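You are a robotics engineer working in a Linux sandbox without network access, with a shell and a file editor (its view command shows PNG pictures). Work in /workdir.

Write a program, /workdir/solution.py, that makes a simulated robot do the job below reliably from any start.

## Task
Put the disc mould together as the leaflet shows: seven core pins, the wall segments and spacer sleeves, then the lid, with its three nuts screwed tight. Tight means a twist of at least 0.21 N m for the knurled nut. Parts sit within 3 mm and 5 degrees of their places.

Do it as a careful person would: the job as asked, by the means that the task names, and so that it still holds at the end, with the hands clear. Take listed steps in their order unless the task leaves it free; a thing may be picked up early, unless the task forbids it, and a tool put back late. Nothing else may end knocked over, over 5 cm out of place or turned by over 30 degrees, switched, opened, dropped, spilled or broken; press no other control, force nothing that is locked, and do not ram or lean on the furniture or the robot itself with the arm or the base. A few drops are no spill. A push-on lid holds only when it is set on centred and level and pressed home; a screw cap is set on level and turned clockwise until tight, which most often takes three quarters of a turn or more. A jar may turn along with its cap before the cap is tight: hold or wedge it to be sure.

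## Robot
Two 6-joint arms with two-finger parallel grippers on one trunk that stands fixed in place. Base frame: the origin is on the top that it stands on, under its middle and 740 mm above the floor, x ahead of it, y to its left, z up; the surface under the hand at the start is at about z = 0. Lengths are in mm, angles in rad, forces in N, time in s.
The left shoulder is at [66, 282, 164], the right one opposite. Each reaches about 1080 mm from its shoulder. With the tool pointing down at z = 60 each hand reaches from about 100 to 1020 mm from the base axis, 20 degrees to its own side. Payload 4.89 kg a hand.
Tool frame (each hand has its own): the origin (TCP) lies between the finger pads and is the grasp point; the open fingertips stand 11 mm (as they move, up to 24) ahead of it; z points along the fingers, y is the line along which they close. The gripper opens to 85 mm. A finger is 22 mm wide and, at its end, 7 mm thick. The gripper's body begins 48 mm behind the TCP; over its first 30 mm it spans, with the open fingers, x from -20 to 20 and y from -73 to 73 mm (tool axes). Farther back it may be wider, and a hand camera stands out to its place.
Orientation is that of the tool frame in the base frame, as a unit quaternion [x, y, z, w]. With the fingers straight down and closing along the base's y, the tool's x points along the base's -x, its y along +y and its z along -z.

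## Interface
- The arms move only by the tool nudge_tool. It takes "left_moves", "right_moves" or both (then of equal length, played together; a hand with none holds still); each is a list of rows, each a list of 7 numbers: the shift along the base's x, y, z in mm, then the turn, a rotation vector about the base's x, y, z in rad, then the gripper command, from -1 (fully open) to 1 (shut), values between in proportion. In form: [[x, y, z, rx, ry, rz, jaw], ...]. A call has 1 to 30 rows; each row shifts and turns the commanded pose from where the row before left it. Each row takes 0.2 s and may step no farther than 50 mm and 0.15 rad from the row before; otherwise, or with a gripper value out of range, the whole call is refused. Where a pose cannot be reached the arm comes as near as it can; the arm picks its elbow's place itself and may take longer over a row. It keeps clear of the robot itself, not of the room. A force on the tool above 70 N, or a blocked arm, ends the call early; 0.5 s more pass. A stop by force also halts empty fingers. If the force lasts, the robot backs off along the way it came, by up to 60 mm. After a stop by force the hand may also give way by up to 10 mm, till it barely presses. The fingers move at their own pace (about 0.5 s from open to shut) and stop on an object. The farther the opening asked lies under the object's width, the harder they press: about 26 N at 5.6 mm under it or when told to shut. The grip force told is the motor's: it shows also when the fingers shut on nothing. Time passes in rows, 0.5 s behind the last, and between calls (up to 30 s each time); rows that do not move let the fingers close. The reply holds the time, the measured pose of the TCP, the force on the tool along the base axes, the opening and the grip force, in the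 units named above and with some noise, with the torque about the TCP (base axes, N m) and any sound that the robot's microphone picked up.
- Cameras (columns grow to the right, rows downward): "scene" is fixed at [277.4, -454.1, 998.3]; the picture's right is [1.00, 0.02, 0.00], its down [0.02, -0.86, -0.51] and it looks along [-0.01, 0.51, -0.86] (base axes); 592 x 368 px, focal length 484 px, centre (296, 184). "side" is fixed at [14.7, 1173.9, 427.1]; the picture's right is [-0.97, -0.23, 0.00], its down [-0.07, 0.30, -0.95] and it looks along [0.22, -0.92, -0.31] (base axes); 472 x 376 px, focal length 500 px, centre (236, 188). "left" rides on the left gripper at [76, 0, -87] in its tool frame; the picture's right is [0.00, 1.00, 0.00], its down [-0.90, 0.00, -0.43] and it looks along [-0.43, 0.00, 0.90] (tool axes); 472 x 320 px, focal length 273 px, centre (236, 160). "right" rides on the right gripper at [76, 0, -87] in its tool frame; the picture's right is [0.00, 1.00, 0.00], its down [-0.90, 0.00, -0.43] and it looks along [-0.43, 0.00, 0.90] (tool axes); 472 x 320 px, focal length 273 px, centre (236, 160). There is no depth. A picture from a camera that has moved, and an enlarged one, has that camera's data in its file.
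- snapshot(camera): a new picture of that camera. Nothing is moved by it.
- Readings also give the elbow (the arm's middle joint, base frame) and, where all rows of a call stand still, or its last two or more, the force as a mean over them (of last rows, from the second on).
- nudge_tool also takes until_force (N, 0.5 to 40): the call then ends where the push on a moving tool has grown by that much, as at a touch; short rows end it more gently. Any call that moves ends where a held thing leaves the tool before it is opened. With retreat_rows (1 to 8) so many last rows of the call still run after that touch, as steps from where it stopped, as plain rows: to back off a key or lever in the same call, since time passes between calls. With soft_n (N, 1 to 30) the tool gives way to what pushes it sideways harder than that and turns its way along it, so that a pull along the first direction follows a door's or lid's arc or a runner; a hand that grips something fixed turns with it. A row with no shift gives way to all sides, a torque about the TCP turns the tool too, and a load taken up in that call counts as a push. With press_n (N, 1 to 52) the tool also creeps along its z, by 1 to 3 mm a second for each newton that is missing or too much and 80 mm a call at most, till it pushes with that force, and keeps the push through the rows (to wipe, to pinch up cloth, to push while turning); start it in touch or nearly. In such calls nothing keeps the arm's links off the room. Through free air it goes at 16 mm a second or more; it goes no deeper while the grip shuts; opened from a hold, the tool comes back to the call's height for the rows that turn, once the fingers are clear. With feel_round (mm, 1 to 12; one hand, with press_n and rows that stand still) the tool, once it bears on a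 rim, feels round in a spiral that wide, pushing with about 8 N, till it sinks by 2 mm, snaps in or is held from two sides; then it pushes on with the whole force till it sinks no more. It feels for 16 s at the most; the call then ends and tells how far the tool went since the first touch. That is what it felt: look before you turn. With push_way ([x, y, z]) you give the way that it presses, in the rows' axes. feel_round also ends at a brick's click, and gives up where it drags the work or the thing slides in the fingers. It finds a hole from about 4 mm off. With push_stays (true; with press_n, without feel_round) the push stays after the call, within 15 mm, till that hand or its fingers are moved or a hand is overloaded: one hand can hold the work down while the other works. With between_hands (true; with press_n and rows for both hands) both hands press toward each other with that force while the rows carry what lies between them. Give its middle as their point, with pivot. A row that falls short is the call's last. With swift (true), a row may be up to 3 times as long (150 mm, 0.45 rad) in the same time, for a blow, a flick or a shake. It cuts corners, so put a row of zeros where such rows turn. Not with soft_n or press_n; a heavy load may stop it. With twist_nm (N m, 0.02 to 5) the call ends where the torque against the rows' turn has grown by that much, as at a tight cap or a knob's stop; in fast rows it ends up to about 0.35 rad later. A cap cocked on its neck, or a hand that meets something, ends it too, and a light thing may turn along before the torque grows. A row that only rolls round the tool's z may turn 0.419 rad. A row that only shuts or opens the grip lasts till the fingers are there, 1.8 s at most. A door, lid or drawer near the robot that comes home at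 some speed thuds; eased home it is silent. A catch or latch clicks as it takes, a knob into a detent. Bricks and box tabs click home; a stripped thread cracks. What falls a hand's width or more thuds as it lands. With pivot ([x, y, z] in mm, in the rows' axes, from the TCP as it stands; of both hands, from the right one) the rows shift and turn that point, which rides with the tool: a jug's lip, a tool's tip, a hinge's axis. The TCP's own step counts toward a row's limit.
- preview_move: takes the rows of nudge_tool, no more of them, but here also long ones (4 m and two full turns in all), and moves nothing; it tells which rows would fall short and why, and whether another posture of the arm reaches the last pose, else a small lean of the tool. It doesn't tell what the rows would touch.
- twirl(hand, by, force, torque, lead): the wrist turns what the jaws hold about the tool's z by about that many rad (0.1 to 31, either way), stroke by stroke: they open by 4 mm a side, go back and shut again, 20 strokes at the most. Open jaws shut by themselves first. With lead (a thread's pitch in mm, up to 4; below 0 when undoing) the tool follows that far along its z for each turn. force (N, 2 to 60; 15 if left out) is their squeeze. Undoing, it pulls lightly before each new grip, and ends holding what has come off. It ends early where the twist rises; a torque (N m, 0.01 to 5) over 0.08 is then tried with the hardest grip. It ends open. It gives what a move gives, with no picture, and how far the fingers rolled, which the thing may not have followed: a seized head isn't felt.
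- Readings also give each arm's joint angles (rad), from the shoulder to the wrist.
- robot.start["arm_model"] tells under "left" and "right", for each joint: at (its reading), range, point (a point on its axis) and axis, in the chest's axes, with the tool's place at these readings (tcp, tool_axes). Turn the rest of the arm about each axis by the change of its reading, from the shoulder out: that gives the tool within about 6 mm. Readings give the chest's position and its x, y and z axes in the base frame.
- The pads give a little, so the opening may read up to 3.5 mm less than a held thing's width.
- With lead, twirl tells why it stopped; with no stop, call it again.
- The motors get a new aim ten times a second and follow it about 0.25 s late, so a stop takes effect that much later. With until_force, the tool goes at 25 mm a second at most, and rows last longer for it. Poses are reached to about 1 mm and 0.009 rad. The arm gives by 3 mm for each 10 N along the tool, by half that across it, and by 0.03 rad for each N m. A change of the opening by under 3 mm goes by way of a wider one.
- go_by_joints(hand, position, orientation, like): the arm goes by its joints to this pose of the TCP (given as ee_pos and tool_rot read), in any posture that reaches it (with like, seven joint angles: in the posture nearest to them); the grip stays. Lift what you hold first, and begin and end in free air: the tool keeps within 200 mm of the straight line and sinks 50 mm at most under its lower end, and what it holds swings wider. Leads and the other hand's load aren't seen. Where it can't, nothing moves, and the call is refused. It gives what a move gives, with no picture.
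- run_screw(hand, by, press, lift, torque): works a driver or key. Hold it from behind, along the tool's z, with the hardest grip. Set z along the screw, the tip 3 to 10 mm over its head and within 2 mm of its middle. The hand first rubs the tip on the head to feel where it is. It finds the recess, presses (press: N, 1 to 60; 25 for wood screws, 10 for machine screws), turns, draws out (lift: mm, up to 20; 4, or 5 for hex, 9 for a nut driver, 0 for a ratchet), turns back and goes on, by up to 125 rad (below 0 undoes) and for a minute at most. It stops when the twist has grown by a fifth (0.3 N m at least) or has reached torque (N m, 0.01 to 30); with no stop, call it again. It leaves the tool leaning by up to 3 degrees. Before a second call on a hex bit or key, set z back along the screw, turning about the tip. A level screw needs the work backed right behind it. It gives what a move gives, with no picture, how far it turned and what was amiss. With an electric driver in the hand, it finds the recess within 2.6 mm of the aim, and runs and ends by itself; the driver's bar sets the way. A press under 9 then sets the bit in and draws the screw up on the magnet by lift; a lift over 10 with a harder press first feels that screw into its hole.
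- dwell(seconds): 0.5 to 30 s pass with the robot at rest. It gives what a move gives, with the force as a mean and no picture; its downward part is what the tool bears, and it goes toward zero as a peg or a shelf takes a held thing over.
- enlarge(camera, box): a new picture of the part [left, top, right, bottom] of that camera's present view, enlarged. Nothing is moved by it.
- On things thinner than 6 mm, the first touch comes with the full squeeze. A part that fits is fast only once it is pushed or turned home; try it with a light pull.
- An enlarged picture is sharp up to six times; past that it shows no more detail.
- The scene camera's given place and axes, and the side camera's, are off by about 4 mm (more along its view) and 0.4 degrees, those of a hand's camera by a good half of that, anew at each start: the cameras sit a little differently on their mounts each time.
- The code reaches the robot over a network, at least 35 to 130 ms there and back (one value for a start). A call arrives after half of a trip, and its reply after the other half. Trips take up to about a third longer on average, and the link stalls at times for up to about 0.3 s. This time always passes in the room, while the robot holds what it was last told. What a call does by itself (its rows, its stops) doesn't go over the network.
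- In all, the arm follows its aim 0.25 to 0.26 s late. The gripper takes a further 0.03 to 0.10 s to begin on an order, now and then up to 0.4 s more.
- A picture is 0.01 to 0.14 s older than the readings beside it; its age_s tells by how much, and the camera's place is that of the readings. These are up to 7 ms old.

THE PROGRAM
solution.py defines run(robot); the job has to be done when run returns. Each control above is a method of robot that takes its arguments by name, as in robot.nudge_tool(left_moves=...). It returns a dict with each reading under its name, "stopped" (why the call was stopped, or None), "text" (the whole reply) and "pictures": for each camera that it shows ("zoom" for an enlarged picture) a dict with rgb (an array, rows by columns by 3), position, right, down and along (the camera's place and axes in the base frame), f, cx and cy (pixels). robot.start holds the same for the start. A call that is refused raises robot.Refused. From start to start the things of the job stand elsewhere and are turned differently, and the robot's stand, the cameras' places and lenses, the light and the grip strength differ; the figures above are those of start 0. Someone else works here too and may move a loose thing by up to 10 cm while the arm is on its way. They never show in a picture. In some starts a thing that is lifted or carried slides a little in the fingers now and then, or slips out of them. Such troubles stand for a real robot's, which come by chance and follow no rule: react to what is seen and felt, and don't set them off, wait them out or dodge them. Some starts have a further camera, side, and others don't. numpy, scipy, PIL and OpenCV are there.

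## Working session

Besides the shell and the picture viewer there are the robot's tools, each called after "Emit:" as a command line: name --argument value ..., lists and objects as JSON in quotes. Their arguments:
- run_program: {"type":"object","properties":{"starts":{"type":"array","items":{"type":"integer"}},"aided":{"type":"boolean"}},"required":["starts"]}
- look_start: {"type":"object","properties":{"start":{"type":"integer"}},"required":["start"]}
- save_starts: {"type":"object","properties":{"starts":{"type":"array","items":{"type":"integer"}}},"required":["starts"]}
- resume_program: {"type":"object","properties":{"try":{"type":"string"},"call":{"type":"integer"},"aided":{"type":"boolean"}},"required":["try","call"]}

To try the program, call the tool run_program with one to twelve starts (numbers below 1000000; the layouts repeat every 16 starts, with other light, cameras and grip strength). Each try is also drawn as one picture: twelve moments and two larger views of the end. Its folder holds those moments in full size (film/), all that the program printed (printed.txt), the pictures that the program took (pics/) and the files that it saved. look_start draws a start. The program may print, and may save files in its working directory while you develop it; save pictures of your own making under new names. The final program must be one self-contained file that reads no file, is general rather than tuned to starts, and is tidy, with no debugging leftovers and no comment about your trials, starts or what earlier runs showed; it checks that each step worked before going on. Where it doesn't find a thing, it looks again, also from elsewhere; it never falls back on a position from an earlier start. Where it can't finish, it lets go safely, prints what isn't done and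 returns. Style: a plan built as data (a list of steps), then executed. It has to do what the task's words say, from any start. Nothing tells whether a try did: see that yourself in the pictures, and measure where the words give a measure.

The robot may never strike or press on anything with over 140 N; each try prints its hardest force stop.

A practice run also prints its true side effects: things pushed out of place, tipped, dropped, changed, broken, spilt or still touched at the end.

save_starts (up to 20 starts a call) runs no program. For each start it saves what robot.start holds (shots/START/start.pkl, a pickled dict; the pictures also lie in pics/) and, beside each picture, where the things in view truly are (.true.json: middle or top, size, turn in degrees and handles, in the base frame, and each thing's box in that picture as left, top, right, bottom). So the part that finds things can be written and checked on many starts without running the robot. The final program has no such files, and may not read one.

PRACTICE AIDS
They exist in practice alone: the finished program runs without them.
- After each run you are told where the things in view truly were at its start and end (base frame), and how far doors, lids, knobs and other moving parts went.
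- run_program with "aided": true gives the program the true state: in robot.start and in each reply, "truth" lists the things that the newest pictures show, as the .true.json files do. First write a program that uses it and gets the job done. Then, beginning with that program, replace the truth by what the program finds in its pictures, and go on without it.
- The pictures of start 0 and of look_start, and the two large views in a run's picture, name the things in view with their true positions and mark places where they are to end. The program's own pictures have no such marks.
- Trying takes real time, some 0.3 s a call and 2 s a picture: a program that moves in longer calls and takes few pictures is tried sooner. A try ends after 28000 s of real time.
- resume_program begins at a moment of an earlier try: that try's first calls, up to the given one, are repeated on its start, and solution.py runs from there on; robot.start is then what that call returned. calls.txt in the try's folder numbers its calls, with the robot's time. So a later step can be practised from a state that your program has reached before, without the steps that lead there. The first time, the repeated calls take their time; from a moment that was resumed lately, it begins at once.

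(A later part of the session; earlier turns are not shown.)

View /tmp/a.png

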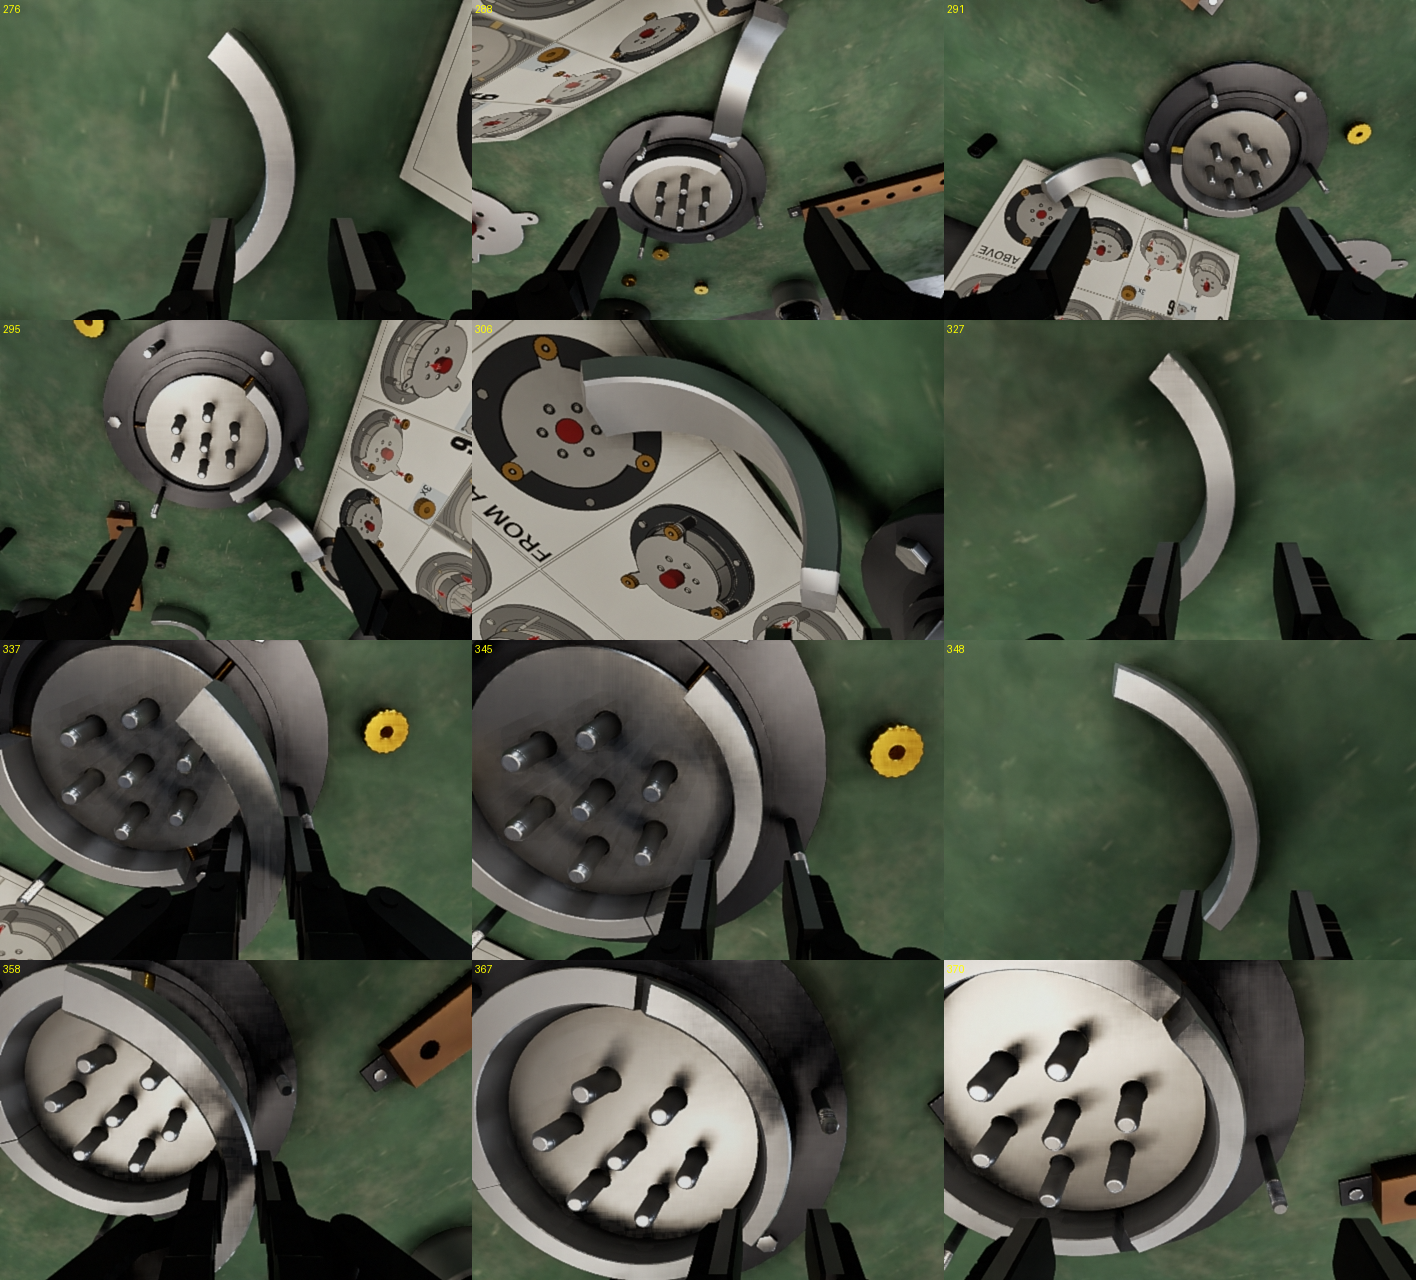

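```bash
cd /workdir; cat src/50_fit.py; cat dev/lib.py; cat runs/021_start55/pics/345_zoom.json
```

```text
# ---------------------------------------------------------------- measuring things by their edges

def rim(radius, z, faces, centre=(0, 0, 0), half_arc=np.pi):
    """Edge samples on a circle; `faces` are the (outward, upward) normals of the two faces that meet there.
    Each sample has four rows: its place, the edge's direction and the two normals."""
    count = int(np.clip(radius * half_arc / 1.2, 24, 100 * half_arc / np.pi + 20))
    angles = ((np.arange(count) + 0.5) / count * 2 - 1) * half_arc
    normals = [polar(outward, angles, upward) for outward, upward in faces]
    return np.stack([polar(radius, angles, z) + centre, polar(1, angles + np.pi / 2), *normals], 1)


def straight(start, end, faces, count=12):
    points = np.linspace(start, end, count + 2)[1:-1]
    return np.stack(np.broadcast_arrays(points, unit(points[1] - points[0]), *faces), 1)


def segment_edges():
    for (radius, outward), (z, upward) in product(zip(WALL_R, (-1, 1)), ((0, -1), (WALL_HEIGHT, 1))):
        yield rim(radius, z, ((0, upward), (outward, 0)), half_arc=WALL_HALF_ARC)
    for angle in (-WALL_HALF_ARC, WALL_HALF_ARC):
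        end_face = polar(np.sign(angle), angle + np.pi / 2)
        for z, upward in ((0, -1), (WALL_HEIGHT, 1)):
            yield straight(*polar(np.array(WALL_R), angle, z), (upward * UP, end_face))
        for radius, outward in zip(WALL_R, (-1, 1)):
            yield straight(*polar(radius, angle, np.array([0, WALL_HEIGHT])), (polar(outward, angle), end_face))


TOP, FOOT, MOUTH = ((0, 1), (1, 0)), ((0, -1), (1, 0)), ((0, 1), (0, 1))
LOWER_END, SIDE = ((0, -1), (0, -1)), ((1, 0), (1, 0))
HOLES = [np.zeros(3), *polar(HOLE_PITCH, HOLE_ANGLES)]
STUDS = list(polar(STUD_PITCH, STUD_ANGLES))
EDGES = {kind: np.concatenate(edges) for kind, edges in {
    "pin": [rim(PIN_FLAT_R, PIN_LENGTH, ((0, 1), (0.9, 0.4))), rim(PIN_FLAT_R, 0, ((0, -1), (0.9, -0.4))),
            rim(PIN_R, PIN_TAPER, SIDE), rim(PIN_R, PIN_LENGTH - PIN_TAPER, SIDE)],
    "sleeve": [rim(SLEEVE_R, SLEEVE_HEIGHT, TOP), rim(SLEEVE_BORE_R, SLEEVE_HEIGHT, MOUTH),
               rim(SLEEVE_R, 0, FOOT), rim(SLEEVE_BORE_R, 0, LOWER_END)],
    "nut": [rim(NUT_R - 0.3, NUT_HEIGHT, TOP), rim(NUT_BORE_R, NUT_HEIGHT, MOUTH),
            rim(NUT_R - 0.3, NUT_COLLAR_HEIGHT, FOOT), rim(NUT_COLLAR_R, 0, FOOT), rim(NUT_BORE_R, 0, LOWER_END)],
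    "segment": list(segment_edges()),
    "lid": [rim(LID_R, LID_THICK, MOUTH), *(rim(LID_HOLE_R, LID_THICK, MOUTH, hole) for hole in HOLES[1:]),
            *(rim(EAR_HOLE_R, LID_THICK, MOUTH, stud) for stud in STUDS)],
    "mould": [rim(DISC_R, DISC_TOP, MOUTH), *(rim(HOLE_R, DISC_TOP, MOUTH, hole) for hole in HOLES)],
}.items()}
# A small part's apparent size tells its distance to about this many mm only.
DEPTH_DOUBT = {"pin": 3.0, "sleeve": 3.0, "nut": 2.0}
FLANKS = {"pin": (PIN_R, PIN_TAPER, PIN_LENGTH - PIN_TAPER), "sleeve": (SLEEVE_R, 0, SLEEVE_HEIGHT),
          "nut": (NUT_R, NUT_COLLAR_HEIGHT, NUT_HEIGHT)}


def facing_edges(kind, eye):
    """The places and directions of the edge samples that a thing turns toward a point in its own frame."""
    edges = EDGES[kind]
    if kind == "segment" and unit(eye - MIDDLE[kind])[2] > 0.7:
        # From above, its shiny flanks look like their surroundings.
        edges = edges[edges[:, 0, 2] == WALL_HEIGHT]
    if kind in FLANKS:
        radius, foot, top = FLANKS[kind]
        aside = np.arccos(min(radius / np.hypot(*eye[:2]), 1))
        count = int((top - foot) * length(unit(eye)[:2]) / 1.2) + 2
        for angle in np.arctan2(eye[1], eye[0]) + np.array([-aside, aside]):
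            flank = straight(*polar(radius, angle, np.array([foot, top])), [unit(eye)] * 2, count)
            edges = np.concatenate([edges, flank])
    facing = np.einsum("ijk,ik->ij", edges[:, 2:], unit(eye - edges[:, 0])).max(1) > 0.05
    return edges[facing & (SOLIDS[kind][0](toward(edges[:, 0], eye)).min(1) > -0.7), :2]


def toward(points, eye):
    """For each point, a row of points on the first stretch of its line of sight."""
    return points[:, None] + np.arange(5, 75, 3)[:, None] * unit(eye - points)[:, None]


def visible_edges(view, kind, T, room):
    """The places and directions, in a thing's own frame, of the edge samples that a view can show."""
    edges = facing_edges(kind, apply(inverse(T), view.camera[:3, 3]))
    points = apply(T, edges[:, 0])
    shown = (room.to_things(toward(points, view.camera[:3, 3]), horizon=5).min(1) > 0.3) & view.shows(points, 4)
    columns, rows = np.round(view.project(points[shown])).astype(int).T
    shown[shown] = view.robot_mask[rows, columns] == 0
    return edges[shown, 0], edges[shown, 1]


def sample(image, pixels):
    return cv2.remap(image, np.float32(pixels), None, cv2.INTER_LINEAR)


def across(tensor, normals):
    """The part of a gradient tensor (xx, xy, yy) that lies along the given directions."""
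    x, y = normals[..., 0], normals[..., 1]
    return tensor[..., 0] * x * x + 2 * tensor[..., 1] * x * y + tensor[..., 2] * y * y


class EdgeFit:
    """Fits a thing's edges to pictures. relative(view, change) gives the thing's pose in the camera's
    frame for a list of changes; `spread` is how large each change is expected to be."""

    def __init__(self, kind, views, room, relative, spread):
        self.kind, self.views, self.room, self.relative = kind, views, room, relative
        self.spread = np.array(spread, float)
        self.change = np.zeros(len(spread))
        self.support = 0.0

    def samples(self, view):
        """Visible edge samples with their pixels, their normals in the picture and their pixels per mm."""
        T = view.camera @ self.relative(view, self.change)
        points, directions = visible_edges(view, self.kind, T, self.room)
        pixels = view.project(apply(T, points))
        along = unit(view.project(apply(T, points + 0.1 * directions)) - pixels)
        return points, pixels, along[:, ::-1] * (1, -1), view.lens[0, 0] / length(apply(T, points) - view.camera[:3, 3])

    def search(self, ranges, blur=0.4):
        """Try every combination of the given values of the changes; edges count up to about `blur` mm off."""
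        changes = np.stack(np.meshgrid(*ranges), -1).reshape(-1, len(ranges))
        score = np.zeros(len(changes))
        for view in self.views:
            points, _, normals, scale = self.samples(view)
            if len(points) >= 10:
                base, *nudged = [apply(self.relative(view, self.change + step), points)
                                 for step in (0, *np.eye(len(ranges)) / 1e3)]
                local = np.float32(base) + np.tensordot(np.float32(changes), np.float32((nudged - base) * 1e3), 1)
                pixels = np.float32(view.lens[:2, 2]) + np.float32(view.lens[0, 0]) * local[..., :2] / local[..., 2:]
                seen = sample(cv2.GaussianBlur(view.edges, (0, 0), blur * scale.mean() + 0.25), pixels)
                normals = np.float32(normals)
                score += (across(seen, normals) - 0.7 * across(seen, normals[:, ::-1] * np.float32((1, -1)))).mean(1)
        unlikely = ((changes / np.maximum(self.spread, 1e-6)) ** 2).sum(1)
        score *= 1 - 0.02 * np.minimum(unlikely, 12)
        self.change = self.change + changes[np.argmax(score)]
        return self

    def match(self, view, reach):
        """For each sample, the likeliest edge within `reach` mm of it, and how clear that edge is."""
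        points, pixels, normals, scale = self.samples(view)
        if len(points) == 0:
            return points, pixels, normals, scale, scale
        shares = np.linspace(-1, 1, 41)
        offsets = np.maximum(reach * scale, 1.5)[:, None] * shares
        seen = sample(view.gradients, pixels[:, None] + offsets[..., None] * normals[:, None])
        strength = np.sqrt(np.maximum(across(seen, normals[:, None]), 0))
        clear = strength ** 2 / (seen[..., 0] + seen[..., 2] + FAINT_EDGE ** 2)
        peaks = (strength > np.roll(strength, 1, 1)) & (strength >= np.roll(strength, -1, 1)) & (np.abs(shares) < 1)
        best = np.arange(len(points)), np.argmax(peaks * clear * strength ** 0.3 * (1 - 0.6 * shares ** 2), 1)
        return points, pixels + offsets[best][:, None] * normals, normals, scale, (peaks * clear)[best]

    def refine(self, reaches=(1.5, 1.0, 0.6, 0.6)):
        for reach in reaches:
            matches = [self.match(view, reach) for view in self.views]

            def misses(change):
                return np.concatenate([
                    ((view.project(points, inverse(self.relative(view, change))) - found) * normals).sum(1) / scale
                    for view, (points, found, normals, scale, _) in zip(self.views, matches)])

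            scales, clear = (np.concatenate([match[i] for match in matches]) for i in (3, 4))
            if len(clear) < 10:
                return self

            def residuals(scaled):
                miss = misses(scaled * self.spread) / (0.3 * reach)
                return np.r_[np.sign(miss) * np.sqrt(clear * np.log1p(miss ** 2)), scaled]

            start = self.change / np.maximum(self.spread, 1e-6)
            self.change = least_squares(residuals, start, max_nfev=15).x * self.spread
            self.support = float(np.mean(clear * (np.abs(misses(self.change)) < np.maximum(0.5, 0.8 / scales))))
        return self


def changed(change):
    """The pose for a shift and a rotation vector."""
    return pose(change[:3], turn(change[3:6]))


def fit_pose(view, kind, T, room, frame, spread, ranges):
    """A thing's pose as a view shows it, and the share of its edges that bear it out.
    The pose may differ from T by the given shifts and turns, taken in `frame`."""
    sight = unit(Thing(kind, T).middle - view.camera[:3, 3])

    def moved(change):
        return frame @ changed(change) @ inverse(frame) @ T

    def relative(_, change):
        return inverse(view.camera) @ shifted(moved(change), change[6] * sight)

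    fit = EdgeFit(kind, [view], room, relative, (*spread, DEPTH_DOUBT.get(kind, 0.5)))
    fit.search((*ranges, 0)).refine()
    return moved(fit.change), fit.support


def span(extent, step):
    return np.arange(-round(extent / step), round(extent / step) + 1) * step


def fit_resting(view, thing, room, slack=12.0):
    """Measure a part that rests near where it was last seen; a segment once more along its arc."""
    turns, others = thing.kind not in SMALL_PARTS or thing.fallen, room.without(thing)
    T, support = fit_pose(view, thing.kind, thing.pose, others, pose(thing.middle),
                          (slack / 2, slack / 2, 0, 0, 0, 3 * DEG * turns),
                          (span(slack, 1), span(slack, 1), 0, 0, 0, span(5 * DEG * turns, DEG)))
    if thing.kind == "segment":
        return fit_pose(view, thing.kind, T, others, T, (0.5, 0.5, 0, 0, 0, 15 * DEG),
                        (0, 0, 0, 0, 0, span(8 * DEG, 0.25 * DEG)))
    return T, support


def fit_camera(views, mould, room):
    """From several views of the bare disc: the error in the camera's mount, the mould's pose, the support."""
    others = room.without(mould)
    singles = [fit_pose(view, "mould", mould.pose, others, mould.pose, (8, 8, 5, 0.01, 0.01, 3 * DEG),
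                        (span(16, 1.5), span(16, 1.5), span(8, 4), 0, 0, span(4.5 * DEG, 1.5 * DEG))) for view in views]
    clear = [(view, T) for view, (T, support) in zip(views, singles) if support > 0.45]
    if len(clear) < 3:
        return np.eye(4), mould.pose, 0.0
    views, poses = zip(*clear)

    def relative(view, change):
        return inverse(view.camera @ changed(change)) @ mould.pose @ flat_pose(change[6], change[7], 0, change[8])

    fit = EdgeFit("mould", views, others, relative, (4, 4, 4, 0.007, 0.007, 0.007, 10, 10, 0.1))
    points = EDGES["mould"][::10, 0]

    def residuals(scaled):
        gaps = [view.project(points, inverse(relative(view, scaled * fit.spread))) - view.project(apply(T, points))
                for view, T in zip(views, poses)]
        return np.r_[np.ravel(gaps), scaled]

    fit.change = least_squares(residuals, fit.change, loss="soft_l1").x * fit.spread
    fit.refine()
    change = fit.change
    return changed(change), mould.pose @ flat_pose(change[6], change[7], 0, change[8]), fit.support
import sys,glob,pickle,time,os; sys.path.insert(0,'/workdir/dev')
exec(''.join(open(f).read() for f in sorted(glob.glob('/workdir/src/*.py'))))
from v import sheet
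np.set_printoptions(precision=2,suppress=True,linewidth=200)
def latest(s,name='log.pkl'): return sorted(glob.glob(f'/workdir/runs/*_start{s}/{name}'))[-1]
def views_of(rec): return [View(**d) for d in rec]
import json
KIND={'core pin':'pin','wall segment':'segment','spacer sleeve':'sleeve','mould lid':'lid','knurled nut':'nut','leaflet':'leaflet'}
def truth_pose(t):
    k=KIND.get(t['name']); c=np.array(t['centre'],float); a=(t['yaw']+90)*DEG
    if k=='segment': c=c-polar(64,a)
    if k=='lid': c=c-polar(18.3,a)
    return k,flat_pose(c[0],c[1],t['foot_top_z'][0],a)
def truth_start(s):
    out=[]
    for f in glob.glob(f'/workdir/shots/{s%16}/pics/*.true.json'):
        for t in json.load(open(f))['things']:
            k,T=truth_pose(t)
            if k and not any(kk==k and length(TT[:3,3]-T[:3,3])<5 for kk,TT in out): out.append((k,T))
    return out
{"position": [266.7, 106.6, 221.6], "right": [-0.6935, 0.7204, 0.0007], "down": [0.6436, 0.6191, 0.4499], "along": [0.3237, 0.3126, -0.8931], "f": 371.9, "cx": 272.8, "cy": 178.4, "age_s": 0.035}
```

```bash
cd /workdir; python - <<'E'
from PIL import Image, ImageDraw
import glob
ims=[]
for i in (345,367,370,373):
    f=glob.glob(f"/workdir/runs/021_start55/pics/{i:03d}_*.png")[0]
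    im=Image.open(f).convert("RGB"); im=im.resize((im.width*3//2,im.height*3//2),Image.LANCZOS); ImageDraw.Draw(im).text((3,3),str(i),fill=(255,255,0)); ims.append(im)
W,H=ims[0].size
S=Image.new("RGB",(W*2,H*2))
for k,im in enumerate(ims): S.paste(im,(W*(k%2),H*(k//2)))
S.save("/tmp/a.png")
E
```

```text
(no output)
```

View /tmp/a.png

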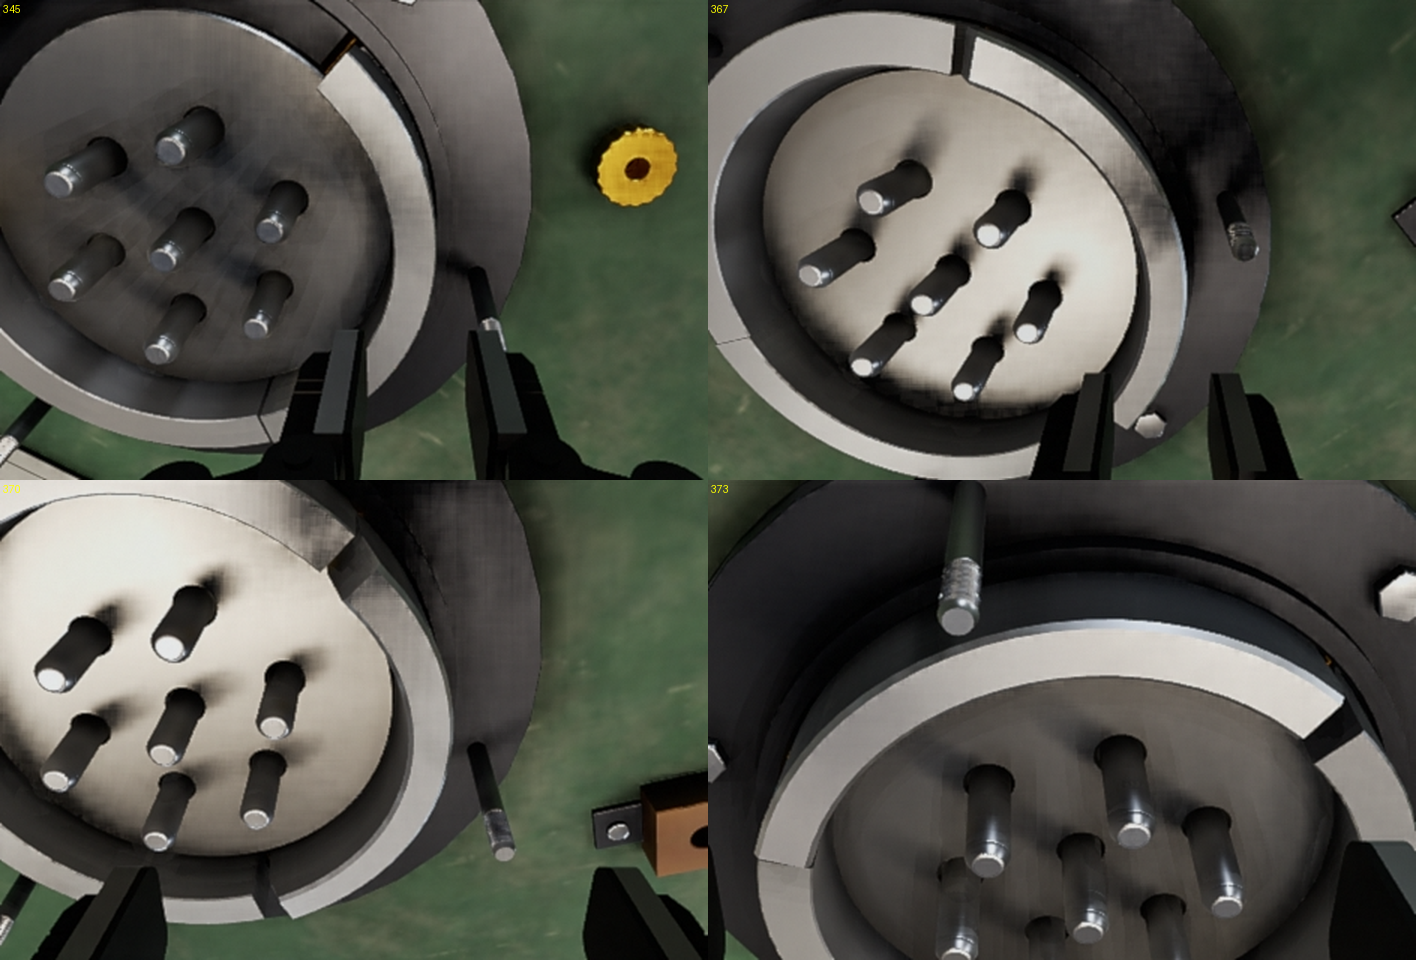

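```bash
cd /workdir; python - <<'E'
from PIL import Image, ImageDraw
import glob
def crop(i,box,k):
    f=glob.glob(f"/workdir/runs/021_start55/pics/{i:03d}_*.png")[0]
    im=Image.open(f).convert("RGB").crop(box); im=im.resize((im.width*k,im.height*k),Image.BICUBIC); ImageDraw.Draw(im).text((3,3),str(i),fill=(255,255,0)); return im
ims=[crop(306,(90,20,190,130),4),crop(306,(290,200,390,310),4),crop(288,(210,80,310,190),4),crop(358,(40,0,140,110),4),crop(337,(160,10,260,120),4),crop(337,(140,170,240,280),4)]
W,H=ims[0].size
S=Image.new("RGB",(W*3,H*2))
for k,im in enumerate(ims): S.paste(im,(W*(k%3),H*(k//3)))
S.save("/tmp/a.png")
E
```

```text
(no output)
```

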